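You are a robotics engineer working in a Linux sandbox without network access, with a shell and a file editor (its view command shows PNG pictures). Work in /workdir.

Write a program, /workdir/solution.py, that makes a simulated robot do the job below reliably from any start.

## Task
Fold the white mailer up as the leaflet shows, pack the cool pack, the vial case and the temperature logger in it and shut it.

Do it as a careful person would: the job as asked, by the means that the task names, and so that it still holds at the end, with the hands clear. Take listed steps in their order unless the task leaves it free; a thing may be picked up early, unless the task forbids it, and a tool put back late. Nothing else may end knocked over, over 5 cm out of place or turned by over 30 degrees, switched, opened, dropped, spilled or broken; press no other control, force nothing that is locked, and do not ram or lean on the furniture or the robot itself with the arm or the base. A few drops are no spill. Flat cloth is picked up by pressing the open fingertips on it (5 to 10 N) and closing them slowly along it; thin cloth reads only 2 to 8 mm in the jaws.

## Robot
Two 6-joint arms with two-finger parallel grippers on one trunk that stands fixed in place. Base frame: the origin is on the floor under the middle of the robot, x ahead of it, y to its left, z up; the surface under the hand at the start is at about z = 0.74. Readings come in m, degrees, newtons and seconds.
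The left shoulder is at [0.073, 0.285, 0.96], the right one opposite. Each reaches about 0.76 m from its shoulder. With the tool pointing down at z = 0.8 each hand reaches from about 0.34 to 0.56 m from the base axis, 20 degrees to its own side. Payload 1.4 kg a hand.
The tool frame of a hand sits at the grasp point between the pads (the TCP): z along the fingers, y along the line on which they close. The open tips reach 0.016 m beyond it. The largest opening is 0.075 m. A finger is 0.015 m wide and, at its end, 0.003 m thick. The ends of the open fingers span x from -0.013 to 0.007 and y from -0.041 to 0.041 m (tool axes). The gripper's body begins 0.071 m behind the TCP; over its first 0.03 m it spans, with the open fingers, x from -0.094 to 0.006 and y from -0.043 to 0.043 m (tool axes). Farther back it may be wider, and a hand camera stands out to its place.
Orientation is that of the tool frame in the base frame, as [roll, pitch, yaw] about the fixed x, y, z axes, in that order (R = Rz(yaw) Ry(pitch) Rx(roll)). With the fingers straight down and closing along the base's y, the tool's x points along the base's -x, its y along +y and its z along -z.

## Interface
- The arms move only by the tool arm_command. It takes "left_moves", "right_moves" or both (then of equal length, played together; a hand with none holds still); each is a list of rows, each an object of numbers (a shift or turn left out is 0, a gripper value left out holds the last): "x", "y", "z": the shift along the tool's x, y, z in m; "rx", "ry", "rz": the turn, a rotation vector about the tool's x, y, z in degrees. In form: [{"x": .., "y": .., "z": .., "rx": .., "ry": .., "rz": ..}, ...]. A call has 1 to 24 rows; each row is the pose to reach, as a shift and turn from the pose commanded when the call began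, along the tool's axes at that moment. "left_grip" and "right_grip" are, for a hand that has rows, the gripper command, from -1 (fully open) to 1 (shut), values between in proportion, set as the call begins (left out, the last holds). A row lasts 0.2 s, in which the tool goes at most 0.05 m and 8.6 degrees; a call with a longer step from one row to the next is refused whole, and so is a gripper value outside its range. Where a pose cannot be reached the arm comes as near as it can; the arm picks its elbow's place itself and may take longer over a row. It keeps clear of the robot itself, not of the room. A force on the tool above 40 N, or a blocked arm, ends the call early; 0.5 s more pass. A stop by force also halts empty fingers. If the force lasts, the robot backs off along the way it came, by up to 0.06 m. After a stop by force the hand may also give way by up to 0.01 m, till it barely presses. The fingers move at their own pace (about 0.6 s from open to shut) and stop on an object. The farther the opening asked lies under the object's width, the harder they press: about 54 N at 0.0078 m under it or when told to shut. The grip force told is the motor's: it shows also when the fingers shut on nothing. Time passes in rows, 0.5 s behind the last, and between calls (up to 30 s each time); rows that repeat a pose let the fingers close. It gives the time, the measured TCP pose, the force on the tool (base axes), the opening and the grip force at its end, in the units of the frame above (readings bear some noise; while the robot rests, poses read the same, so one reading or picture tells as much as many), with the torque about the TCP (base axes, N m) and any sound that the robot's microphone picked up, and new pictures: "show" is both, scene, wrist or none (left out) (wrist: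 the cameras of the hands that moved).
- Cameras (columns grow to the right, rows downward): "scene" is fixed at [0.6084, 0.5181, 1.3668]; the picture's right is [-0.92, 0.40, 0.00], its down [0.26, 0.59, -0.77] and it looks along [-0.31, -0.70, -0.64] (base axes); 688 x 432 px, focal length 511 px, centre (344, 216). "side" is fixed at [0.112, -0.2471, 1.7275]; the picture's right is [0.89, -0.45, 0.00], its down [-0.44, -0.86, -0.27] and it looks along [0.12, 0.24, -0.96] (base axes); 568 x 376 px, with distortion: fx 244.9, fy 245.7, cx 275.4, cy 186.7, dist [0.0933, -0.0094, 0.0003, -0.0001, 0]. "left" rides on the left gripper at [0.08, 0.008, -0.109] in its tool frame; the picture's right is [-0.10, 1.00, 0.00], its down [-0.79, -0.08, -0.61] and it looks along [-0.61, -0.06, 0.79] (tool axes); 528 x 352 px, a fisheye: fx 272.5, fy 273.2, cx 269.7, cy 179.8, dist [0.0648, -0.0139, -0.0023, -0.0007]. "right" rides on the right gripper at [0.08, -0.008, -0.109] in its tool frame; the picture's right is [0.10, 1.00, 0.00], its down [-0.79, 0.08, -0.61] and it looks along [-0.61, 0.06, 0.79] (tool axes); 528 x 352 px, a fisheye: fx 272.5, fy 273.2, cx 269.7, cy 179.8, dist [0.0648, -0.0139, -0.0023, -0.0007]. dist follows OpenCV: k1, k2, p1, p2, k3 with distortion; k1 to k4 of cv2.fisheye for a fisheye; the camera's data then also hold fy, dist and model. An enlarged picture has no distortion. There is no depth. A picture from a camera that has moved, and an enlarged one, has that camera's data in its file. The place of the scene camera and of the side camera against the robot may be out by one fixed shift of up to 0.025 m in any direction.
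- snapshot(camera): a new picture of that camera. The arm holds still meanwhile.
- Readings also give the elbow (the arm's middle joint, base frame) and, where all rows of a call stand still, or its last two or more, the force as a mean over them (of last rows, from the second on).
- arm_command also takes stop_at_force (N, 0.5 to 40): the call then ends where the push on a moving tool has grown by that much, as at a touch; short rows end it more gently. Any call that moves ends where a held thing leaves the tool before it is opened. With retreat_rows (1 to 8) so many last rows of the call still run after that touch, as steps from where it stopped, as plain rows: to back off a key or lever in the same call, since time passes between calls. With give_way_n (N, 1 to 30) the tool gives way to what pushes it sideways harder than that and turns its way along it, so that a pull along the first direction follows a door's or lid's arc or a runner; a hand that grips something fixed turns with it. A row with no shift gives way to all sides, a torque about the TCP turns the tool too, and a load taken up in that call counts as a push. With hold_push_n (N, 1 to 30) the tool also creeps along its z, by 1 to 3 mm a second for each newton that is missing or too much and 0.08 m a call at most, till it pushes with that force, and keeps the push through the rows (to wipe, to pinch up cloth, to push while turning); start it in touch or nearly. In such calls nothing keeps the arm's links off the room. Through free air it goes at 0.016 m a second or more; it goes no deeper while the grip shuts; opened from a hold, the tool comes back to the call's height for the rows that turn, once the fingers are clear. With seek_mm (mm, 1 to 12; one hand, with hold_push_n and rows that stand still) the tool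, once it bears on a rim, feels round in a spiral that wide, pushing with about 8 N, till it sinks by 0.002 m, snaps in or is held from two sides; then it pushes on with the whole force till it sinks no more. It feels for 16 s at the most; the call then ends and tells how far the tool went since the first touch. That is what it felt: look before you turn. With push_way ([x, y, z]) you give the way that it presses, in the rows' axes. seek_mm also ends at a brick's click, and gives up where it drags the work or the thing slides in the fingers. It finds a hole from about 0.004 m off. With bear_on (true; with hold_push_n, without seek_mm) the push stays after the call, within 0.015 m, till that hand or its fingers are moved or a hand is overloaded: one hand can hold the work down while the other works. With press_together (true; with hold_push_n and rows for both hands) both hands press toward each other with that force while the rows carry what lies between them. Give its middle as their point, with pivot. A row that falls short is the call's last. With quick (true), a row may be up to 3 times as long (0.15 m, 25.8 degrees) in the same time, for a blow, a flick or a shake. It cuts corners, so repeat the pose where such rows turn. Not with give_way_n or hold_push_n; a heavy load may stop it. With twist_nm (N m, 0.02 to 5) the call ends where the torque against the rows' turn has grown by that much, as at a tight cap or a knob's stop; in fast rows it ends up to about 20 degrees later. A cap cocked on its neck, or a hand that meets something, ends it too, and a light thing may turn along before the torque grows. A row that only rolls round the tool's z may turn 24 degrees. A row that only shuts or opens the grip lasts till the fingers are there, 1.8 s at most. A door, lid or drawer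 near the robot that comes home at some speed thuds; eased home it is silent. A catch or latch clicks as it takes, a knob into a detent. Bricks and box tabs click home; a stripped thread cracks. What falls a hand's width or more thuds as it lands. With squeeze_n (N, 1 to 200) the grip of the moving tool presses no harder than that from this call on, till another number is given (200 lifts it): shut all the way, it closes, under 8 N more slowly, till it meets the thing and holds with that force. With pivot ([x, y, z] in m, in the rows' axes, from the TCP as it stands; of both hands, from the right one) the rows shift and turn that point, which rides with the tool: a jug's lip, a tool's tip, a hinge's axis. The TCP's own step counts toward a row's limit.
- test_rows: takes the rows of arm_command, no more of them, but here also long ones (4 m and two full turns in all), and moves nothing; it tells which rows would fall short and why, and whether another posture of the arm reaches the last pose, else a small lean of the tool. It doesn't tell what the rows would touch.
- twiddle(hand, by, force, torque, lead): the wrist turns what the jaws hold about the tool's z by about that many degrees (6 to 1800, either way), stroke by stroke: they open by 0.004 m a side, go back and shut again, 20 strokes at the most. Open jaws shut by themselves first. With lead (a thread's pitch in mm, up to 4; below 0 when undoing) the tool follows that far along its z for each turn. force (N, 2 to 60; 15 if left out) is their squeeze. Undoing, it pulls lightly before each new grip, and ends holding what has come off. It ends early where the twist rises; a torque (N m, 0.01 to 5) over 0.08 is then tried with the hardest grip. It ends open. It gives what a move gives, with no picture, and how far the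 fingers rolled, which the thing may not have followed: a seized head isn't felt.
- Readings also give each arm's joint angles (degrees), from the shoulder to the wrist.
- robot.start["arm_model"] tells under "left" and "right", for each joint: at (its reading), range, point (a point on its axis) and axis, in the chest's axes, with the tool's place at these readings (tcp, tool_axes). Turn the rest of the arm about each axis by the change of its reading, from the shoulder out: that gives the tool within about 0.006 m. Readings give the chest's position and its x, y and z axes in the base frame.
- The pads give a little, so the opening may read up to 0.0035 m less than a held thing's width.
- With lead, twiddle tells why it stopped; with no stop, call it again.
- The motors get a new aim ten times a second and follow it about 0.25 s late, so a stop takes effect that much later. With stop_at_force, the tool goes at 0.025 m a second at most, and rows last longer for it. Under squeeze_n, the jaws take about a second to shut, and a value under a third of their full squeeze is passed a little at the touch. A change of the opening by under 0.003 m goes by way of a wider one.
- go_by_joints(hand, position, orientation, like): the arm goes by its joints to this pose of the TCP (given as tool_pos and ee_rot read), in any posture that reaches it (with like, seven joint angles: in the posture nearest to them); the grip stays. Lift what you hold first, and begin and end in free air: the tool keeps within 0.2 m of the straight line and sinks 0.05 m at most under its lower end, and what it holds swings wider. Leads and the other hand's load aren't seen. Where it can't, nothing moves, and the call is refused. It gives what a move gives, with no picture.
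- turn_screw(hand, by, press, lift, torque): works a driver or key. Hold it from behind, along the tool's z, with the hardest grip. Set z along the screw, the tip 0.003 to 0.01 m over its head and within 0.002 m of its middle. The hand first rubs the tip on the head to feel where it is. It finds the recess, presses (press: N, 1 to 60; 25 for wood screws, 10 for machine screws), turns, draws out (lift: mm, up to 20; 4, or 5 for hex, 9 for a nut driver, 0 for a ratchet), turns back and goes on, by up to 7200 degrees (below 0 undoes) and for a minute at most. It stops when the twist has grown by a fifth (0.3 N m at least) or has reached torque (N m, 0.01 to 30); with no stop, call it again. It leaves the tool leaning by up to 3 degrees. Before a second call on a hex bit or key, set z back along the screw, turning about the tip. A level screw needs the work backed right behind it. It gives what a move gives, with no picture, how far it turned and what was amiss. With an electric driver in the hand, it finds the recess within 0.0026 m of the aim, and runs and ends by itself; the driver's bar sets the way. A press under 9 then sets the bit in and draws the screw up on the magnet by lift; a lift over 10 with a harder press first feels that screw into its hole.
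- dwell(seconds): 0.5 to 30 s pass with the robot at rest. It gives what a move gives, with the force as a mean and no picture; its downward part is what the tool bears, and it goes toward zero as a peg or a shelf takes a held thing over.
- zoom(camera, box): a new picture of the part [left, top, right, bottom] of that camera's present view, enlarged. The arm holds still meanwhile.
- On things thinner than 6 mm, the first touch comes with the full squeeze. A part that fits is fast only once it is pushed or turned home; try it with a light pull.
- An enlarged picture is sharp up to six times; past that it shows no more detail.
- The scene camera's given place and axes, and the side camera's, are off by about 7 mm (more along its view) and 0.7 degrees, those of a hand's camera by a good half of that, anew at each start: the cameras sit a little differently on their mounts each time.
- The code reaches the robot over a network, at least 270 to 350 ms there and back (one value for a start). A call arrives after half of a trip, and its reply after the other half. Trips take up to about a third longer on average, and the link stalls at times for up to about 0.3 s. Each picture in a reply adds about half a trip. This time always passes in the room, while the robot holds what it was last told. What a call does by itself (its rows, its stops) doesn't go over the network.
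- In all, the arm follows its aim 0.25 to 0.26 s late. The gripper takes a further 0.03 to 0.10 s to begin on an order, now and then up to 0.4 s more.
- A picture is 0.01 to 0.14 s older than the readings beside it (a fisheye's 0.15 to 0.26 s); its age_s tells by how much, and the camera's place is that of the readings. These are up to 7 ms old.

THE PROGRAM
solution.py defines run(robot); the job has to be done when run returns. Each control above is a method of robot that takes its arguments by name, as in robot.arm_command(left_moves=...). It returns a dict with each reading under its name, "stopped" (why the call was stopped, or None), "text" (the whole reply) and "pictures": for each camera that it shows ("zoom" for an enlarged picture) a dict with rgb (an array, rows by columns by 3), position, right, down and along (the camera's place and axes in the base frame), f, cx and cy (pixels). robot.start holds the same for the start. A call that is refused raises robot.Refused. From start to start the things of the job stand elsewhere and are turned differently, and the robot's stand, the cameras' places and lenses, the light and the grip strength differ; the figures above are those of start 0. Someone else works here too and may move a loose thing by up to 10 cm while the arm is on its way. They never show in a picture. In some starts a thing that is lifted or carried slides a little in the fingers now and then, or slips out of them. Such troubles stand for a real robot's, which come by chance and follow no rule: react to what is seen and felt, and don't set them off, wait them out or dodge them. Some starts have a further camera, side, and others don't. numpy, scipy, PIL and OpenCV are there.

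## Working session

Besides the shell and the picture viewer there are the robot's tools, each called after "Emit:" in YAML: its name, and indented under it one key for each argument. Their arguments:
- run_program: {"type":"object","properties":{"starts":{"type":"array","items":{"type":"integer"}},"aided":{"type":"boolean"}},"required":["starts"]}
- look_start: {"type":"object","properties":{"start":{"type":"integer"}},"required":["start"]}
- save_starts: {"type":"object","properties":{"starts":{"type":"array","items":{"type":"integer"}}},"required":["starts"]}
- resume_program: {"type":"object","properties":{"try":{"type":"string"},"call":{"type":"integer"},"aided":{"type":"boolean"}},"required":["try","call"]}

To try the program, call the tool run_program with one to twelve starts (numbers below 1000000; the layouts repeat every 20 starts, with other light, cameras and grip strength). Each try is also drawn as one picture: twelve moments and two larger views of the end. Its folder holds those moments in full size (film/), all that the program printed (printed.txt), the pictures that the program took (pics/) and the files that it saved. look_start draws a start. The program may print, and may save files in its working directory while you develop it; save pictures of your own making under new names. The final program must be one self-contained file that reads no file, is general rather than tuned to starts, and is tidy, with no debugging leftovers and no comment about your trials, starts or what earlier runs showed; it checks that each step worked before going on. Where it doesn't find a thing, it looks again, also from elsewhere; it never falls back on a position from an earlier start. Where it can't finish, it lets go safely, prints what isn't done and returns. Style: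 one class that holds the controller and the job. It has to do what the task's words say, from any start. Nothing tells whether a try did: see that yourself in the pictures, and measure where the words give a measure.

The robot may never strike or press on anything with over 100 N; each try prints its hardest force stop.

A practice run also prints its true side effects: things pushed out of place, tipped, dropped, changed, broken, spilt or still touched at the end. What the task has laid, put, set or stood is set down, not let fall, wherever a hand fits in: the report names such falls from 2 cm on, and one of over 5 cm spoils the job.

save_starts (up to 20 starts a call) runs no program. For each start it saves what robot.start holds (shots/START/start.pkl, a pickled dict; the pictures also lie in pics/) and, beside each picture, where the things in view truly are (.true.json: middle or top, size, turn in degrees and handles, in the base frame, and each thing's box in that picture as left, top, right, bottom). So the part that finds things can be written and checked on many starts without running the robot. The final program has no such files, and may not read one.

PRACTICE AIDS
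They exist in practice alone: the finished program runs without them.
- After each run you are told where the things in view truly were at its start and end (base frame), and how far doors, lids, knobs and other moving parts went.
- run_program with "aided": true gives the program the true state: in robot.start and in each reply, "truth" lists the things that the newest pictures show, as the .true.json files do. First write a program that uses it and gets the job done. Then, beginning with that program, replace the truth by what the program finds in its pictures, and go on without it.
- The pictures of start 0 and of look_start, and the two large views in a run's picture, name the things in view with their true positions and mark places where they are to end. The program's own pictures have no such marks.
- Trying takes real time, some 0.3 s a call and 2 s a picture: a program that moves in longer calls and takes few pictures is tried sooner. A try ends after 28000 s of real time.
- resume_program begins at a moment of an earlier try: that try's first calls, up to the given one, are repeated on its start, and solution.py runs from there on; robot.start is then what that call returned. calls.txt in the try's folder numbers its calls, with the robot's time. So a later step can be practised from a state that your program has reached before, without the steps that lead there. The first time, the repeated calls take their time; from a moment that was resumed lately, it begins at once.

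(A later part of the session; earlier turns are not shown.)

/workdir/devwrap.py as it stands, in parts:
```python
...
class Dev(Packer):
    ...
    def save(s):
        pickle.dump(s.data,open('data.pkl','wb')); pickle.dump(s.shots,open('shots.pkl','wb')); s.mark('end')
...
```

Emit:
run_program:
  starts: [1002,1004,1006,1008,1009,1011,1012,1017]

```text
start 1002: the program ran to its end; ended at 1187 s after 485 calls; force stops 0; side effects: none; picture: runs/071_start1002/film.png
truly, at the start (base frame, m): white mailer middle [0.269, -0.108, 0.741], turned -65.0 degrees; cool pack middle [0.514, 0.158, 0.748], turned 38.0 degrees; white mailer inside top [0.273, -0.107, 0.743], turned -65.0 degrees; vial case middle [0.371, -0.366, 0.749], turned -70.0 degrees; temperature logger middle [0.315, -0.438, 0.748], turned 92.0 degrees; white mailer left back ear middle [0.293, 0.027, 0.741], turned to 0.0 degrees (shut 90.0, open 0.0); white mailer left outer wall middle [0.217, 0.003, 0.741], turned to -0.0 degrees (shut 90.0, open 0.0); white mailer left wall top middle [0.203, 0.033, 0.741], turned to -0.0 degrees (shut 90.0, open 0.0); white mailer left lid wing middle [0.371, 0.053, 0.741], turned to 0.0 degrees (shut 90.0, open 0.0); white mailer left inner wall middle [0.189, 0.062, 0.741], turned to -0.0 degrees (shut 90.0, open 0.0); white mailer back wall middle [0.342, -0.074, 0.741], turned to -0.0 degrees (shut 90.0, open 0.0); white mailer left front ear middle [0.149, -0.04, 0.741], turned to -0.0 degrees (shut 90.0, open 0.0); white mailer lid middle [0.414, -0.04, 0.741], turned to -0.0 degrees (shut 90.0, open 0.0); white mailer front wall middle [0.196, -0.142, 0.741], turned to 0.0 degrees (shut 90.0, open 0.0); white mailer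 tuck flap middle [0.483, -0.008, 0.741], turned to -0.0 degrees (shut 90.0, open 0.0); white mailer right inner wall middle [0.348, -0.279, 0.741], turned to -0.0 degrees (shut 90.0, open 0.0)
truly, at the end (base frame, m): white mailer middle [0.413, -0.047, 0.741], turned -92.0 degrees; cool pack middle [0.416, -0.001, 0.751], turned 84.0 degrees; white mailer inside top [0.417, -0.047, 0.743], turned -92.0 degrees; temperature logger middle [0.406, -0.098, 0.751], turned 89.0 degrees; white mailer right wall top middle [0.41, -0.137, 0.801], turned to 81.2 degrees (shut 90.0, open 0.0); white mailer left wall top middle [0.416, 0.043, 0.8], turned to 94.9 degrees (shut 90.0, open 0.0); white mailer right front ear middle [0.38, -0.136, 0.771], turned to 89.4 degrees (shut 90.0, open 0.0); white mailer right outer wall middle [0.41, -0.14, 0.771], turned to 89.6 degrees (shut 90.0, open 0.0); white mailer left outer wall middle [0.416, 0.047, 0.771], turned to 89.5 degrees (shut 90.0, open 0.0); white mailer right inner wall middle [0.411, -0.133, 0.773], turned to 98.0 degrees (shut 90.0, open 0.0); white mailer left lid wing middle [0.417, 0.035, 0.777], turned to 89.0 degrees (shut 90.0, open 0.0); white mailer left inner wall middle [0.416, 0.039, 0.771], turned to 84.4 degrees (shut 90.0, open 0.0); white mailer right lid wing middle [0.412, -0.126, 0.777], turned to 97.0 degrees (shut 90.0, open 0.0); white mailer right back ear middle [0.439, -0.138, 0.769], turned to 89.5 degrees (shut 90.0, open 0.0); white mailer left back ear middle [0.444, 0.042, 0.769], turned to 89.5 degrees (shut 90.0, open 0.0); white mailer lid middle [0.413, -0.047, 0.798], turned to 91.3 degrees (shut 90.0, open 0.0)
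truly, parts that move: white mailer left back ear turns from 90 (shut) to 0 (open) degrees: 0 at the start, -70.5 to 159.5 on the way, 89.5 at the end; white mailer left outer wall turns from 90 (shut) to 0 (open) degrees: -0 at the start, -0.2 to 90.4 on the way, 89.5 at the end; white mailer left wall top turns from 90 (shut) to 0 (open) degrees: -0 at the start, -0 to 98.3 on the way, 94.9 at the end; white mailer left lid wing turns from 90 (shut) to 0 (open) degrees: 0 at the start, 0 to 172 on the way, 89 at the end; white mailer left inner wall turns from 90 (shut) to 0 (open) degrees: -0 at the start, -0.1 to 109.1 on the way, 84.4 at the end; white mailer back wall turns from 90 (shut) to 0 (open) degrees: -0 at the start, -0.1 to 160.8 on the way, 91.3 at the end; white mailer left front ear turns from 90 (shut) to 0 (open) degrees: -0 at the start, -73.7 to 159.9 on the way, 89.4 at the end; white mailer lid turns from 90 (shut) to 0 (open) degrees: -0 at the start, -16.9 to 91.4 on the way, 91.3 at the end
The mailer is folded, packed and shut.

start 1004: the program ran to its end; ended at 1167 s after 473 calls; force stops 0; side effects: none; picture: runs/071_start1004/film.png
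truly, at the start (base frame, m): white mailer middle [0.292, 0.051, 0.741], turned -78.0 degrees; cool pack middle [0.415, 0.298, 0.748], turned 109.0 degrees; white mailer inside top [0.296, 0.052, 0.743], turned -78.0 degrees; vial case middle [0.453, -0.26, 0.749], turned -10.0 degrees; temperature logger middle [0.519, -0.137, 0.748], turned -74.0 degrees; white mailer right inner wall middle [0.332, -0.132, 0.741], turned to -0.0 degrees (shut 90.0, open 0.0); white mailer right wall top middle [0.325, -0.101, 0.741], turned to -0.0 degrees (shut 90.0, open 0.0); white mailer right outer wall middle [0.318, -0.069, 0.741], turned to -0.0 degrees (shut 90.0, open 0.0); white mailer left outer wall middle [0.265, 0.171, 0.741], turned to -0.0 degrees (shut 90.0, open 0.0); white mailer left back ear middle [0.345, 0.178, 0.741], turned to 0.0 degrees (shut 90.0, open 0.0); white mailer right front ear middle [0.238, -0.076, 0.741], turned to -0.0 degrees (shut 90.0, open 0.0); white mailer left wall top middle [0.258, 0.204, 0.741], turned to -0.0 degrees (shut 90.0, open 0.0); white mailer back wall middle [0.371, 0.069, 0.741], turned to -0.0 degrees (shut 90.0, open 0.0); white mailer right back ear middle [0.393, -0.042, 0.741], turned to 0.0 degrees (shut 90.0, open 0.0); white mailer left front ear middle [0.19, 0.144, 0.741], turned to -0.0 degrees (shut 90.0, open 0.0); white mailer left inner wall middle [0.252, 0.235, 0.741], turned to -0.0 degrees (shut 90.0, open 0.0)
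truly, at the end (base frame, m): white mailer middle [0.402, 0.004, 0.741], turned -89.0 degrees; white mailer inside top [0.406, 0.004, 0.743], turned -89.0 degrees; vial case middle [0.403, 0.001, 0.752], turned -91.0 degrees; temperature logger middle [0.398, -0.047, 0.751], turned -89.0 degrees; white mailer left wall top middle [0.401, 0.094, 0.8], turned to 94.4 degrees (shut 90.0, open 0.0); white mailer right wall top middle [0.403, -0.086, 0.801], turned to 80.8 degrees (shut 90.0, open 0.0); white mailer left front ear middle [0.371, 0.094, 0.771], turned to 89.4 degrees (shut 90.0, open 0.0); white mailer right front ear middle [0.373, -0.087, 0.771], turned to 89.4 degrees (shut 90.0, open 0.0); white mailer left outer wall middle [0.401, 0.097, 0.771], turned to 89.6 degrees (shut 90.0, open 0.0); white mailer right outer wall middle [0.403, -0.09, 0.771], turned to 89.6 degrees (shut 90.0, open 0.0); white mailer left lid wing middle [0.402, 0.086, 0.777], turned to 89.0 degrees (shut 90.0, open 0.0); white mailer left inner wall middle [0.401, 0.09, 0.771], turned to 84.9 degrees (shut 90.0, open 0.0); white mailer right inner wall middle [0.403, -0.083, 0.773], turned to 98.4 degrees (shut 90.0, open 0.0); white mailer left back ear middle [0.43, 0.094, 0.769], turned to 89.5 degrees (shut 90.0, open 0.0); white mailer right back ear middle [0.431, -0.086, 0.769], turned to 89.5 degrees (shut 90.0, open 0.0); white mailer lid middle [0.402, 0.004, 0.798], turned to 91.3 degrees (shut 90.0, open 0.0)
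truly, parts that move: white mailer right inner wall turns from 90 (shut) to 0 (open) degrees: -0 at the start, -0 to 110.3 on the way, 98.4 at the end; white mailer right wall top turns from 90 (shut) to 0 (open) degrees: -0 at the start, -0 to 98.3 on the way, 80.8 at the end; white mailer right outer wall turns from 90 (shut) to 0 (open) degrees: -0 at the start, -0.9 to 90.5 on the way, 89.6 at the end; white mailer left outer wall turns from 90 (shut) to 0 (open) degrees: -0 at the start, -0.2 to 90.5 on the way, 89.6 at the end; white mailer left back ear turns from 90 (shut) to 0 (open) degrees: 0 at the start, -64.8 to 155.8 on the way, 89.5 at the end; white mailer right front ear turns from 90 (shut) to 0 (open) degrees: -0 at the start, -71.7 to 168.4 on the way, 89.4 at the end; white mailer left wall top turns from 90 (shut) to 0 (open) degrees: -0 at the start, -0 to 98.2 on the way, 94.4 at the end; white mailer back wall turns from 90 (shut) to 0 (open) degrees: -0 at the start, -0.1 to 159.1 on the way, 91.3 at the end
The mailer is folded, packed and shut.

start 1006: the program ran to its end; ended at 1262 s after 501 calls; force stops 0; side effects: none; picture: runs/071_start1006/film.png
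truly, at the start (base frame, m): white mailer middle [0.377, 0.053, 0.741], turned -105.0 degrees; cool pack middle [0.417, 0.419, 0.748], turned -11.0 degrees; white mailer inside top [0.381, 0.052, 0.743], turned -105.0 degrees; vial case middle [0.556, -0.183, 0.749], turned -130.0 degrees; temperature logger middle [0.43, -0.269, 0.748], turned -24.0 degrees; white mailer left front ear middle [0.329, 0.182, 0.741], turned to -0.0 degrees (shut 90.0, open 0.0); white mailer left outer wall middle [0.409, 0.171, 0.741], turned to -0.0 degrees (shut 90.0, open 0.0); white mailer left wall top middle [0.417, 0.203, 0.741], turned to -0.0 degrees (shut 90.0, open 0.0); white mailer left inner wall middle [0.426, 0.234, 0.741], turned to -0.0 degrees (shut 90.0, open 0.0); white mailer right wall top middle [0.337, -0.098, 0.741], turned to -0.0 degrees (shut 90.0, open 0.0); white mailer right inner wall middle [0.329, -0.129, 0.741], turned to -0.0 degrees (shut 90.0, open 0.0); white mailer right outer wall middle [0.346, -0.066, 0.741], turned to -0.0 degrees (shut 90.0, open 0.0); white mailer front wall middle [0.299, 0.073, 0.741], turned to 0.0 degrees (shut 90.0, open 0.0); white mailer right front ear middle [0.271, -0.036, 0.741], turned to -0.0 degrees (shut 90.0, open 0.0); white mailer left back ear middle [0.483, 0.141, 0.741], turned to 0.0 degrees (shut 90.0, open 0.0); white mailer right back ear middle [0.425, -0.077, 0.741], turned to 0.0 degrees (shut 90.0, open 0.0)
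truly, at the end (base frame, m): white mailer middle [0.41, -0.008, 0.741], turned -89.0 degrees; cool pack middle [0.406, 0.039, 0.751], turned -90.0 degrees; white mailer inside top [0.414, -0.008, 0.743], turned -89.0 degrees; vial case middle [0.415, -0.013, 0.752], turned -91.0 degrees; temperature logger middle [0.409, -0.061, 0.751], turned -88.0 degrees; white mailer right wall top middle [0.411, -0.099, 0.801], turned to 81.1 degrees (shut 90.0, open 0.0); white mailer left wall top middle [0.409, 0.082, 0.8], turned to 93.8 degrees (shut 90.0, open 0.0); white mailer right front ear middle [0.381, -0.099, 0.771], turned to 89.4 degrees (shut 90.0, open 0.0); white mailer left front ear middle [0.379, 0.081, 0.771], turned to 89.4 degrees (shut 90.0, open 0.0); white mailer right outer wall middle [0.411, -0.102, 0.771], turned to 89.6 degrees (shut 90.0, open 0.0); white mailer left outer wall middle [0.409, 0.085, 0.771], turned to 89.5 degrees (shut 90.0, open 0.0); white mailer right inner wall middle [0.411, -0.095, 0.773], turned to 98.2 degrees (shut 90.0, open 0.0); white mailer left inner wall middle [0.409, 0.078, 0.771], turned to 85.5 degrees (shut 90.0, open 0.0); white mailer left lid wing middle [0.41, 0.074, 0.777], turned to 89.0 degrees (shut 90.0, open 0.0); white mailer left back ear middle [0.437, 0.082, 0.769], turned to 89.5 degrees (shut 90.0, open 0.0); white mailer lid middle [0.41, -0.008, 0.798], turned to 91.3 degrees (shut 90.0, open 0.0)
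truly, parts that move: white mailer left front ear turns from 90 (shut) to 0 (open) degrees: -0 at the start, -75.2 to 164.6 on the way, 89.4 at the end; white mailer left outer wall turns from 90 (shut) to 0 (open) degrees: -0 at the start, -0.2 to 90.5 on the way, 89.5 at the end; white mailer left wall top turns from 90 (shut) to 0 (open) degrees: -0 at the start, -0 to 98.3 on the way, 93.8 at the end; white mailer left inner wall turns from 90 (shut) to 0 (open) degrees: -0 at the start, -0.1 to 110.6 on the way, 85.5 at the end; white mailer right wall top turns from 90 (shut) to 0 (open) degrees: -0 at the start, -0 to 98.2 on the way, 81.1 at the end; white mailer right inner wall turns from 90 (shut) to 0 (open) degrees: -0 at the start, -0.4 to 110.2 on the way, 98.2 at the end; white mailer right outer wall turns from 90 (shut) to 0 (open) degrees: -0 at the start, -0.9 to 90.5 on the way, 89.6 at the end; white mailer front wall turns from 90 (shut) to 0 (open) degrees: 0 at the start, 0 to 160.4 on the way, 87.4 at the end
The mailer is folded, packed and shut.

start 1008: the program ran to its end; ended at 1201 s after 481 calls; force stops 0; side effects: none; picture: runs/071_start1008/film.png
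truly, at the start (base frame, m): white mailer middle [0.47, -0.135, 0.741], turned -84.0 degrees; cool pack middle [0.577, 0.156, 0.748], turned -59.0 degrees; white mailer inside top [0.474, -0.135, 0.743], turned -84.0 degrees; vial case middle [0.673, -0.313, 0.749], turned 69.0 degrees; temperature logger middle [0.668, -0.401, 0.748], turned -25.0 degrees; white mailer left front ear middle [0.379, -0.032, 0.741], turned to -0.0 degrees (shut 90.0, open 0.0); white mailer right front ear middle [0.403, -0.256, 0.741], turned to -0.0 degrees (shut 90.0, open 0.0); white mailer front wall middle [0.39, -0.144, 0.741], turned to 0.0 degrees (shut 90.0, open 0.0); white mailer left inner wall middle [0.449, 0.051, 0.741], turned to -0.0 degrees (shut 90.0, open 0.0); white mailer left wall top middle [0.453, 0.02, 0.741], turned to -0.0 degrees (shut 90.0, open 0.0); white mailer left outer wall middle [0.457, -0.013, 0.741], turned to -0.0 degrees (shut 90.0, open 0.0); white mailer right outer wall middle [0.484, -0.257, 0.741], turned to -0.0 degrees (shut 90.0, open 0.0); white mailer right wall top middle [0.487, -0.29, 0.741], turned to -0.0 degrees (shut 90.0, open 0.0); white mailer right inner wall middle [0.491, -0.322, 0.741], turned to -0.0 degrees (shut 90.0, open 0.0); white mailer left back ear middle [0.537, -0.015, 0.741], turned to 0.0 degrees (shut 90.0, open 0.0); white mailer right back ear middle [0.562, -0.238, 0.741], turned to 0.0 degrees (shut 90.0, open 0.0)
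truly, at the end (base frame, m): white mailer middle [0.415, -0.041, 0.741], turned -90.0 degrees; cool pack middle [0.412, 0.005, 0.751], turned -89.0 degrees; white mailer inside top [0.419, -0.041, 0.743], turned -90.0 degrees; vial case middle [0.414, -0.046, 0.752], turned 91.0 degrees; temperature logger middle [0.414, -0.091, 0.751], turned -89.0 degrees; white mailer left wall top middle [0.414, 0.049, 0.8], turned to 94.7 degrees (shut 90.0, open 0.0); white mailer right wall top middle [0.415, -0.131, 0.801], turned to 81.6 degrees (shut 90.0, open 0.0); white mailer left front ear middle [0.384, 0.049, 0.771], turned to 89.4 degrees (shut 90.0, open 0.0); white mailer right front ear middle [0.384, -0.131, 0.771], turned to 89.4 degrees (shut 90.0, open 0.0); white mailer left outer wall middle [0.414, 0.053, 0.771], turned to 89.5 degrees (shut 90.0, open 0.0); white mailer right outer wall middle [0.415, -0.134, 0.771], turned to 89.6 degrees (shut 90.0, open 0.0); white mailer left lid wing middle [0.415, 0.041, 0.777], turned to 89.0 degrees (shut 90.0, open 0.0); white mailer left inner wall middle [0.414, 0.045, 0.771], turned to 84.6 degrees (shut 90.0, open 0.0); white mailer right inner wall middle [0.415, -0.127, 0.773], turned to 97.7 degrees (shut 90.0, open 0.0); white mailer right lid wing middle [0.416, -0.122, 0.777], turned to 92.1 degrees (shut 90.0, open 0.0); white mailer left back ear middle [0.443, 0.049, 0.769], turned to 89.5 degrees (shut 90.0, open 0.0)
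truly, parts that move: white mailer left front ear turns from 90 (shut) to 0 (open) degrees: -0 at the start, -69.5 to 165.2 on the way, 89.4 at the end; white mailer right front ear turns from 90 (shut) to 0 (open) degrees: -0 at the start, -69.5 to 164.9 on the way, 89.4 at the end; white mailer front wall turns from 90 (shut) to 0 (open) degrees: 0 at the start, 0 to 158.6 on the way, 86.9 at the end; white mailer left inner wall turns from 90 (shut) to 0 (open) degrees: -0 at the start, -0 to 108.2 on the way, 84.6 at the end; white mailer left wall top turns from 90 (shut) to 0 (open) degrees: -0 at the start, -0.1 to 98.2 on the way, 94.7 at the end; white mailer left outer wall turns from 90 (shut) to 0 (open) degrees: -0 at the start, -0.2 to 90.4 on the way, 89.5 at the end; white mailer right outer wall turns from 90 (shut) to 0 (open) degrees: -0 at the start, -0.9 to 90.5 on the way, 89.6 at the end; white mailer right wall top turns from 90 (shut) to 0 (open) degrees: -0 at the start, -0 to 98.1 on the way, 81.6 at the end
The mailer is folded, packed and shut.

start 1009: the program ran to its end; ended at 1167 s after 470 calls; force stops 0; side effects: none; picture: runs/071_start1009/film.png
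truly, at the start (base frame, m): white mailer middle [0.355, 0.002, 0.741], turned -94.0 degrees; cool pack middle [0.512, 0.362, 0.748], turned 169.0 degrees; white mailer inside top [0.359, 0.002, 0.743], turned -94.0 degrees; vial case middle [0.294, -0.297, 0.749], turned 171.0 degrees; temperature logger middle [0.497, -0.34, 0.748], turned 153.0 degrees; white mailer left front ear middle [0.284, 0.12, 0.741], turned to -0.0 degrees (shut 90.0, open 0.0); white mailer left outer wall middle [0.364, 0.125, 0.741], turned to -0.0 degrees (shut 90.0, open 0.0); white mailer front wall middle [0.275, 0.008, 0.741], turned to 0.0 degrees (shut 90.0, open 0.0); white mailer left wall top middle [0.367, 0.157, 0.741], turned to -0.0 degrees (shut 90.0, open 0.0); white mailer left inner wall middle [0.369, 0.189, 0.741], turned to -0.0 degrees (shut 90.0, open 0.0); white mailer left back ear middle [0.443, 0.108, 0.741], turned to 0.0 degrees (shut 90.0, open 0.0); white mailer right wall top middle [0.344, -0.153, 0.741], turned to -0.0 degrees (shut 90.0, open 0.0); white mailer right inner wall middle [0.342, -0.185, 0.741], turned to -0.0 degrees (shut 90.0, open 0.0); white mailer right front ear middle [0.268, -0.104, 0.741], turned to -0.0 degrees (shut 90.0, open 0.0); white mailer back wall middle [0.436, -0.004, 0.741], turned to -0.0 degrees (shut 90.0, open 0.0); white mailer right outer wall middle [0.346, -0.121, 0.741], turned to -0.0 degrees (shut 90.0, open 0.0)
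truly, at the end (base frame, m): white mailer middle [0.4, 0.004, 0.741], turned -90.0 degrees; vial case middle [0.401, -0.001, 0.752], turned 90.0 degrees; temperature logger middle [0.393, -0.048, 0.751], turned 91.0 degrees; white mailer right wall top middle [0.4, -0.086, 0.801], turned to 81.1 degrees (shut 90.0, open 0.0); white mailer left wall top middle [0.4, 0.094, 0.801], turned to 89.2 degrees (shut 90.0, open 0.0); white mailer left front ear middle [0.368, 0.094, 0.771], turned to 89.4 degrees (shut 90.0, open 0.0); white mailer right outer wall middle [0.4, -0.09, 0.771], turned to 89.6 degrees (shut 90.0, open 0.0); white mailer left outer wall middle [0.4, 0.097, 0.771], turned to 89.5 degrees (shut 90.0, open 0.0); white mailer right inner wall middle [0.4, -0.083, 0.773], turned to 98.1 degrees (shut 90.0, open 0.0); white mailer left inner wall middle [0.4, 0.09, 0.772], turned to 90.1 degrees (shut 90.0, open 0.0); white mailer left lid wing middle [0.401, 0.086, 0.777], turned to 89.1 degrees (shut 90.0, open 0.0); white mailer right lid wing middle [0.401, -0.075, 0.777], turned to 99.6 degrees (shut 90.0, open 0.0); white mailer left back ear middle [0.428, 0.094, 0.769], turned to 89.5 degrees (shut 90.0, open 0.0); white mailer lid middle [0.4, 0.004, 0.798], turned to 91.3 degrees (shut 90.0, open 0.0); white mailer front wall middle [0.346, 0.004, 0.771], turned to 84.9 degrees (shut 90.0, open 0.0); white mailer tuck flap middle [0.351, 0.004, 0.77], turned to 88.1 degrees (shut 90.0, open 0.0)
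truly, parts that move: white mailer left front ear turns from 90 (shut) to 0 (open) degrees: -0 at the start, -51 to 167.9 on the way, 89.4 at the end; white mailer left outer wall turns from 90 (shut) to 0 (open) degrees: -0 at the start, -0.2 to 90.5 on the way, 89.5 at the end; white mailer front wall turns from 90 (shut) to 0 (open) degrees: 0 at the start, 0 to 153.7 on the way, 84.9 at the end; white mailer left wall top turns from 90 (shut) to 0 (open) degrees: -0 at the start, -0 to 98 on the way, 89.2 at the end; white mailer left inner wall turns from 90 (shut) to 0 (open) degrees: -0 at the start, -0 to 112.5 on the way, 90.1 at the end; white mailer left back ear turns from 90 (shut) to 0 (open) degrees: 0 at the start, -63.2 to 159.1 on the way, 89.5 at the end; white mailer right wall top turns from 90 (shut) to 0 (open) degrees: -0 at the start, -0 to 98 on the way, 81.1 at the end; white mailer right inner wall turns from 90 (shut) to 0 (open) degrees: -0 at the start, -0 to 110.4 on the way, 98.1 at the end
The mailer is folded, packed and shut.

start 1011: the program ran to its end; ended at 1196 s after 483 calls; force stops 0; side effects: none; picture: runs/071_start1011/film.png
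truly, at the start (base frame, m): white mailer middle [0.38, -0.052, 0.741], turned -65.0 degrees; cool pack middle [0.352, 0.28, 0.748], turned 64.0 degrees; white mailer inside top [0.383, -0.05, 0.743], turned -65.0 degrees; vial case middle [0.624, -0.385, 0.749], turned -49.0 degrees; temperature logger middle [0.301, -0.242, 0.748], turned -100.0 degrees; white mailer right front ear middle [0.355, -0.187, 0.741], turned to -0.0 degrees (shut 90.0, open 0.0); white mailer right inner wall middle [0.459, -0.222, 0.741], turned to -0.0 degrees (shut 90.0, open 0.0); white mailer right wall top middle [0.446, -0.193, 0.741], turned to -0.0 degrees (shut 90.0, open 0.0); white mailer right outer wall middle [0.432, -0.163, 0.741], turned to -0.0 degrees (shut 90.0, open 0.0); white mailer left front ear middle [0.26, 0.016, 0.741], turned to -0.0 degrees (shut 90.0, open 0.0); white mailer left wall top middle [0.313, 0.089, 0.741], turned to -0.0 degrees (shut 90.0, open 0.0); white mailer left inner wall middle [0.3, 0.118, 0.741], turned to -0.0 degrees (shut 90.0, open 0.0); white mailer left outer wall middle [0.327, 0.059, 0.741], turned to -0.0 degrees (shut 90.0, open 0.0); white mailer left back ear middle [0.404, 0.084, 0.741], turned to 0.0 degrees (shut 90.0, open 0.0); white mailer front wall middle [0.306, -0.086, 0.741], turned to 0.0 degrees (shut 90.0, open 0.0); white mailer right back ear middle [0.499, -0.12, 0.741], turned to 0.0 degrees (shut 90.0, open 0.0)
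truly, at the end (base frame, m): white mailer middle [0.415, -0.037, 0.741], turned -93.0 degrees; white mailer inside top [0.419, -0.038, 0.743], turned -93.0 degrees; vial case middle [0.417, -0.043, 0.752], turned -93.0 degrees; temperature logger middle [0.41, -0.088, 0.751], turned -93.0 degrees; white mailer right wall top middle [0.41, -0.127, 0.801], turned to 81.3 degrees (shut 90.0, open 0.0); white mailer left wall top middle [0.42, 0.053, 0.801], turned to 86.9 degrees (shut 90.0, open 0.0); white mailer right front ear middle [0.381, -0.126, 0.77], turned to 89.4 degrees (shut 90.0, open 0.0); white mailer left front ear middle [0.391, 0.054, 0.77], turned to 89.4 degrees (shut 90.0, open 0.0); white mailer right outer wall middle [0.41, -0.131, 0.771], turned to 89.6 degrees (shut 90.0, open 0.0); white mailer right inner wall middle [0.41, -0.124, 0.773], turned to 97.9 degrees (shut 90.0, open 0.0); white mailer left outer wall middle [0.42, 0.056, 0.771], turned to 89.5 degrees (shut 90.0, open 0.0); white mailer right lid wing middle [0.412, -0.117, 0.777], turned to 95.2 degrees (shut 90.0, open 0.0); white mailer left inner wall middle [0.42, 0.049, 0.772], turned to 92.4 degrees (shut 90.0, open 0.0); white mailer left lid wing middle [0.421, 0.045, 0.777], turned to 89.0 degrees (shut 90.0, open 0.0); white mailer right back ear middle [0.439, -0.129, 0.769], turned to 89.5 degrees (shut 90.0, open 0.0); white mailer left back ear middle [0.449, 0.051, 0.769], turned to 89.5 degrees (shut 90.0, open 0.0)
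truly, parts that move: white mailer right front ear turns from 90 (shut) to 0 (open) degrees: -0 at the start, -72.4 to 168 on the way, 89.4 at the end; white mailer right inner wall turns from 90 (shut) to 0 (open) degrees: -0 at the start, -0.1 to 109.8 on the way, 97.9 at the end; white mailer right wall top turns from 90 (shut) to 0 (open) degrees: -0 at the start, -0 to 98.3 on the way, 81.3 at the end; white mailer right outer wall turns from 90 (shut) to 0 (open) degrees: -0 at the start, -0.9 to 90.5 on the way, 89.6 at the end; white mailer left front ear turns from 90 (shut) to 0 (open) degrees: -0 at the start, -72.4 to 163.4 on the way, 89.4 at the end; white mailer left wall top turns from 90 (shut) to 0 (open) degrees: -0 at the start, -0.3 to 98.3 on the way, 86.9 at the end; white mailer left inner wall turns from 90 (shut) to 0 (open) degrees: -0 at the start, -0.1 to 109.6 on the way, 92.4 at the end; white mailer left outer wall turns from 90 (shut) to 0 (open) degrees: -0 at the start, -0.3 to 90.4 on the way, 89.5 at the end
Trying again for a packed vial case: stopped in row 7 (right hand): the held thing left the tool; the commanded pose is now the measured one
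The mailer is folded, packed and shut.

start 1012: the program ran to its end; ended at 1216 s after 488 calls; force stops 0; side effects: none; picture: runs/071_start1012/film.png
truly, at the start (base frame, m): white mailer middle [0.38, -0.086, 0.741], turned -80.0 degrees; cool pack middle [0.42, 0.279, 0.748], turned 13.0 degrees; white mailer inside top [0.384, -0.085, 0.743], turned -80.0 degrees; vial case middle [0.581, -0.432, 0.749], turned 129.0 degrees; temperature logger middle [0.368, -0.372, 0.748], turned -21.0 degrees; white mailer left front ear middle [0.282, 0.011, 0.741], turned to -0.0 degrees (shut 90.0, open 0.0); white mailer left outer wall middle [0.358, 0.035, 0.741], turned to -0.0 degrees (shut 90.0, open 0.0); white mailer left wall top middle [0.352, 0.068, 0.741], turned to -0.0 degrees (shut 90.0, open 0.0); white mailer front wall middle [0.3, -0.1, 0.741], turned to 0.0 degrees (shut 90.0, open 0.0); white mailer left inner wall middle [0.347, 0.099, 0.741], turned to -0.0 degrees (shut 90.0, open 0.0); white mailer right front ear middle [0.321, -0.211, 0.741], turned to -0.0 degrees (shut 90.0, open 0.0); white mailer left back ear middle [0.438, 0.039, 0.741], turned to 0.0 degrees (shut 90.0, open 0.0); white mailer right wall top middle [0.407, -0.239, 0.741], turned to -0.0 degrees (shut 90.0, open 0.0); white mailer right outer wall middle [0.401, -0.207, 0.741], turned to -0.0 degrees (shut 90.0, open 0.0); white mailer right inner wall middle [0.413, -0.271, 0.741], turned to -0.0 degrees (shut 90.0, open 0.0); white mailer back wall middle [0.46, -0.072, 0.741], turned to -0.0 degrees (shut 90.0, open 0.0)
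truly, at the end (base frame, m): white mailer middle [0.406, -0.04, 0.741], turned -90.0 degrees; cool pack middle [0.406, 0.005, 0.751], turned 88.0 degrees; white mailer inside top [0.41, -0.04, 0.743], turned -90.0 degrees; vial case middle [0.406, -0.045, 0.752], turned 91.0 degrees; temperature logger middle [0.406, -0.091, 0.751], turned -90.0 degrees; white mailer right wall top middle [0.407, -0.13, 0.801], turned to 83.0 degrees (shut 90.0, open 0.0); white mailer left wall top middle [0.406, 0.05, 0.8], turned to 94.9 degrees (shut 90.0, open 0.0); white mailer right front ear middle [0.376, -0.13, 0.771], turned to 89.4 degrees (shut 90.0, open 0.0); white mailer left front ear middle [0.375, 0.05, 0.771], turned to 89.4 degrees (shut 90.0, open 0.0); white mailer right outer wall middle [0.407, -0.133, 0.771], turned to 89.6 degrees (shut 90.0, open 0.0); white mailer left outer wall middle [0.406, 0.054, 0.771], turned to 89.5 degrees (shut 90.0, open 0.0); white mailer right inner wall middle [0.407, -0.126, 0.773], turned to 96.2 degrees (shut 90.0, open 0.0); white mailer right lid wing middle [0.408, -0.12, 0.777], turned to 94.0 degrees (shut 90.0, open 0.0); white mailer left lid wing middle [0.407, 0.042, 0.777], turned to 91.2 degrees (shut 90.0, open 0.0); white mailer left back ear middle [0.434, 0.051, 0.769], turned to 89.5 degrees (shut 90.0, open 0.0); white mailer lid middle [0.407, -0.04, 0.798], turned to 91.3 degrees (shut 90.0, open 0.0)
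truly, parts that move: white mailer left front ear turns from 90 (shut) to 0 (open) degrees: -0 at the start, -73.7 to 164.5 on the way, 89.4 at the end; white mailer left outer wall turns from 90 (shut) to 0 (open) degrees: -0 at the start, -0.2 to 90.5 on the way, 89.5 at the end; white mailer left wall top turns from 90 (shut) to 0 (open) degrees: -0 at the start, -0 to 98.1 on the way, 94.9 at the end; white mailer front wall turns from 90 (shut) to 0 (open) degrees: 0 at the start, 0 to 159.9 on the way, 86.6 at the end; white mailer left inner wall turns from 90 (shut) to 0 (open) degrees: -0 at the start, -0 to 109 on the way, 84.4 at the end; white mailer right front ear turns from 90 (shut) to 0 (open) degrees: -0 at the start, -73.7 to 165.8 on the way, 89.4 at the end; white mailer left back ear turns from 90 (shut) to 0 (open) degrees: 0 at the start, -59.8 to 156.9 on the way, 89.5 at the end; white mailer right wall top turns from 90 (shut) to 0 (open) degrees: -0 at the start, -0 to 98.3 on the way, 83 at the end
The mailer is folded, packed and shut.

start 1017: the program ran to its end; ended at 1144 s after 481 calls; force stops 0; side effects: none; picture: runs/071_start1017/film.png
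truly, at the start (base frame, m): white mailer middle [0.369, -0.084, 0.741], turned -104.0 degrees; cool pack middle [0.503, 0.185, 0.748], turned -131.0 degrees; white mailer inside top [0.373, -0.085, 0.743], turned -104.0 degrees; vial case middle [0.524, -0.326, 0.749], turned 161.0 degrees; temperature logger middle [0.396, -0.427, 0.748], turned 151.0 degrees; white mailer right inner wall middle [0.323, -0.266, 0.741], turned to -0.0 degrees (shut 90.0, open 0.0); white mailer right wall top middle [0.331, -0.235, 0.741], turned to -0.0 degrees (shut 90.0, open 0.0); white mailer left front ear middle [0.32, 0.044, 0.741], turned to -0.0 degrees (shut 90.0, open 0.0); white mailer front wall middle [0.291, -0.064, 0.741], turned to 0.0 degrees (shut 90.0, open 0.0); white mailer right outer wall middle [0.339, -0.203, 0.741], turned to -0.0 degrees (shut 90.0, open 0.0); white mailer right back ear middle [0.419, -0.213, 0.741], turned to 0.0 degrees (shut 90.0, open 0.0); white mailer left outer wall middle [0.4, 0.035, 0.741], turned to -0.0 degrees (shut 90.0, open 0.0); white mailer right front ear middle [0.264, -0.173, 0.741], turned to -0.0 degrees (shut 90.0, open 0.0); white mailer left wall top middle [0.408, 0.067, 0.741], turned to -0.0 degrees (shut 90.0, open 0.0); white mailer right lid wing middle [0.499, -0.224, 0.741], turned to 0.0 degrees (shut 90.0, open 0.0); white mailer left inner wall middle [0.416, 0.098, 0.741], turned to -0.0 degrees (shut 90.0, open 0.0)
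truly, at the end (base frame, m): white mailer middle [0.427, -0.036, 0.741], turned -90.0 degrees; cool pack middle [0.424, 0.01, 0.751], turned -92.0 degrees; white mailer inside top [0.431, -0.036, 0.743], turned -90.0 degrees; vial case middle [0.426, -0.041, 0.752], turned 90.0 degrees; temperature logger middle [0.424, -0.087, 0.751], turned 90.0 degrees; white mailer left wall top middle [0.427, 0.054, 0.8], turned to 91.9 degrees (shut 90.0, open 0.0); white mailer right wall top middle [0.427, -0.127, 0.801], turned to 83.2 degrees (shut 90.0, open 0.0); white mailer left front ear middle [0.396, 0.054, 0.771], turned to 89.4 degrees (shut 90.0, open 0.0); white mailer right front ear middle [0.397, -0.127, 0.771], turned to 89.4 degrees (shut 90.0, open 0.0); white mailer left outer wall middle [0.427, 0.057, 0.771], turned to 89.5 degrees (shut 90.0, open 0.0); white mailer right outer wall middle [0.427, -0.13, 0.771], turned to 89.6 degrees (shut 90.0, open 0.0); white mailer left inner wall middle [0.427, 0.05, 0.772], turned to 87.4 degrees (shut 90.0, open 0.0); white mailer right inner wall middle [0.427, -0.123, 0.773], turned to 96.0 degrees (shut 90.0, open 0.0); white mailer left lid wing middle [0.428, 0.046, 0.777], turned to 89.1 degrees (shut 90.0, open 0.0); white mailer right lid wing middle [0.428, -0.117, 0.777], turned to 93.7 degrees (shut 90.0, open 0.0); white mailer left back ear middle [0.455, 0.054, 0.769], turned to 89.5 degrees (shut 90.0, open 0.0)
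truly, parts that move: white mailer right inner wall turns from 90 (shut) to 0 (open) degrees: -0 at the start, -0 to 108.8 on the way, 96 at the end; white mailer right wall top turns from 90 (shut) to 0 (open) degrees: -0 at the start, -0 to 98.3 on the way, 83.2 at the end; white mailer left front ear turns from 90 (shut) to 0 (open) degrees: -0 at the start, -69.8 to 165.8 on the way, 89.4 at the end; white mailer front wall turns from 90 (shut) to 0 (open) degrees: 0 at the start, 0 to 158.8 on the way, 86.7 at the end; white mailer right outer wall turns from 90 (shut) to 0 (open) degrees: -0 at the start, -0.8 to 90.5 on the way, 89.6 at the end; white mailer right back ear turns from 90 (shut) to 0 (open) degrees: 0 at the start, -53.9 to 158.1 on the way, 89.5 at the end; white mailer left outer wall turns from 90 (shut) to 0 (open) degrees: -0 at the start, -0.2 to 90.4 on the way, 89.5 at the end; white mailer right front ear turns from 90 (shut) to 0 (open) degrees: -0 at the start, -69.8 to 168.1 on the way, 89.4 at the end
The mailer is folded, packed and shut.
```

```bash
cd /workdir; ls runs/071_start1011 runs/071_start1011/film; ls runs/071_start1011/pics | tail -30; ls runs/071_start1011/pics | wc -l; for s in 1002 1004 1006 1008 1009 1011 1012 1017; do echo "== $s"; cat runs/071_start$s/printed.txt; done; ls /tmp/*.py 2>/dev/null | head -30; grep -n "def \(do_job\|pack\|shut\|inspect\|check\)" solution.py
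```

```text
runs/071_start1011:
calls.txt
film
film.png
pics
printed.txt
solution.py

runs/071_start1011/film:
00_0s.png
01_49s.png
02_89s.png
03_133s.png
04_206s.png
05_298s.png
06_378s.png
07_532s.png
08_731s.png
09_902s.png
10_1063s.png
11_1196s.png
437_right.json
437_right.png
451_left.json
451_left.png
451_right.json
451_right.png
469_left.json
469_left.png
469_right.json
469_right.png
489_left.json
489_left.png
489_right.json
489_right.png
506_left.json
506_left.png
506_right.json
506_right.png
534_left.json
534_left.png
534_right.json
534_right.png
535_left.json
535_left.png
535_right.json
535_right.png
536_left.json
536_left.png
536_right.json
536_right.png
192
== 1002
The mailer is folded, packed and shut.
== 1004
The mailer is folded, packed and shut.
== 1006
The mailer is folded, packed and shut.
== 1008
The mailer is folded, packed and shut.
== 1009
The mailer is folded, packed and shut.
== 1011
Trying again for a packed vial case: stopped in row 7 (right hand): the held thing left the tool; the commanded pose is now the measured one
The mailer is folded, packed and shut.
== 1012
The mailer is folded, packed and shut.
== 1017
The mailer is folded, packed and shut.
/tmp/a.py
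/tmp/b.py
/tmp/c.py
/tmp/cam.py
/tmp/dev.py
/tmp/e.py
/tmp/e1.py
/tmp/e2.py
/tmp/e3.py
/tmp/e4.py
/tmp/e5.py
/tmp/e6.py
/tmp/hb.py
/tmp/lat.py
/tmp/p.py
/tmp/rs.py
/tmp/s.py
/tmp/wing.py
693:def packing_grasps(name):
1734:    def pack(self, name):
1799:    def shut_lid(self, hand):
1922:    def pack_all(self):
1936:    def shut(self):
1945:    def do_job(self):
```

View /workdir/runs/071_start1011/film.png

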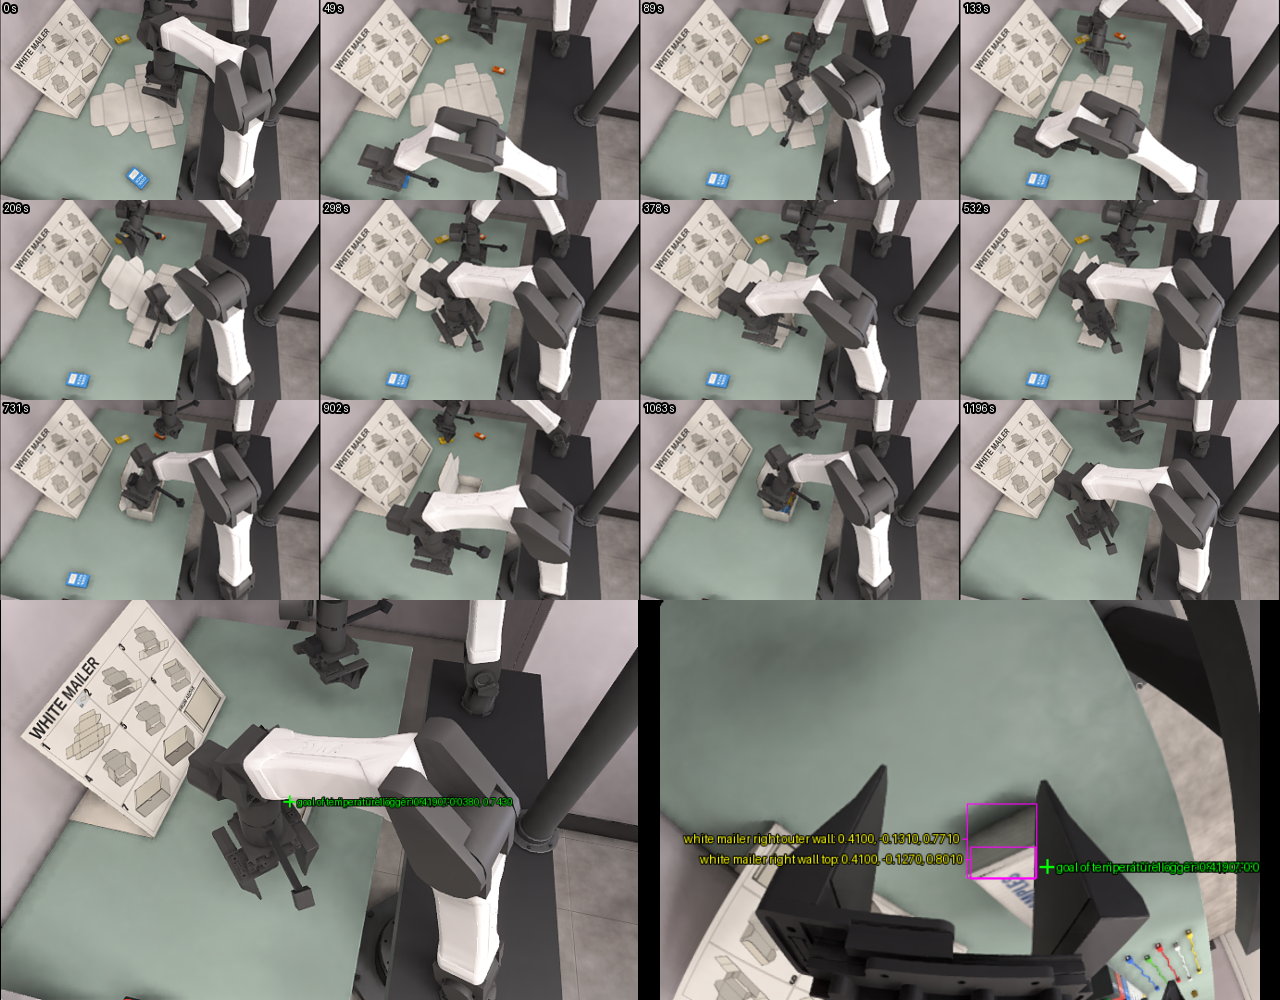

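```bash
cd /workdir && cat > /tmp/mont071.py <<'E'
import glob,os,re
from PIL import Image, ImageDraw
starts=[1002,1004,1006,1008,1009,1011,1012,1017]
def nums(s):
    return sorted({int(os.path.basename(p).split('_')[0]) for p in glob.glob(f'runs/071_start{s}/pics/*_left.png')})
def sheet(name,picks):
    W,H=396,264
    im=Image.new('RGB',(W*4,H*4))
    for i,s in enumerate(starts):
        n=nums(s)
        for j,(k,h) in enumerate(picks):
            p=f'runs/071_start{s}/pics/{n[k]:03d}_{h}.png'
            t=Image.open(p).convert('RGB').resize((W,H),Image.LANCZOS)
            ImageDraw.Draw(t).text((4,4),f'{s} {n[k]} {h}',fill=(255,0,0))
            im.paste(t,(((i%2)*2+j)*W,(i//2)*H))
    im.save(name)
for s in starts: print(s,nums(s)[-14:])
sheet('/tmp/ends071.png',[(-3,'left'),(-2,'left')])
sheet('/tmp/ends071b.png',[(-1,'left'),(-3,'right')])
sheet('/tmp/pre071.png',[(-4,'left'),(-6,'left')])
E
python3 /tmp/mont071.py
```

```text
1002 [337, 378, 386, 388, 402, 419, 433, 448, 467, 489, 508, 537, 538, 539]
1004 [302, 337, 377, 385, 388, 401, 418, 434, 455, 478, 497, 526, 527, 528]
1006 [343, 377, 416, 424, 426, 440, 457, 471, 490, 510, 527, 556, 557, 558]
1008 [331, 370, 373, 386, 401, 418, 433, 448, 468, 487, 504, 533, 534, 535]
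1009 [302, 336, 375, 384, 386, 399, 416, 432, 452, 474, 493, 522, 523, 524]
1011 [400, 412, 415, 416, 417, 418, 435, 451, 469, 489, 506, 534, 535, 536]
1012 [345, 354, 393, 401, 403, 417, 434, 449, 470, 491, 508, 539, 542, 543]
1017 [310, 346, 354, 393, 395, 409, 425, 440, 462, 485, 504, 533, 534, 536]
```

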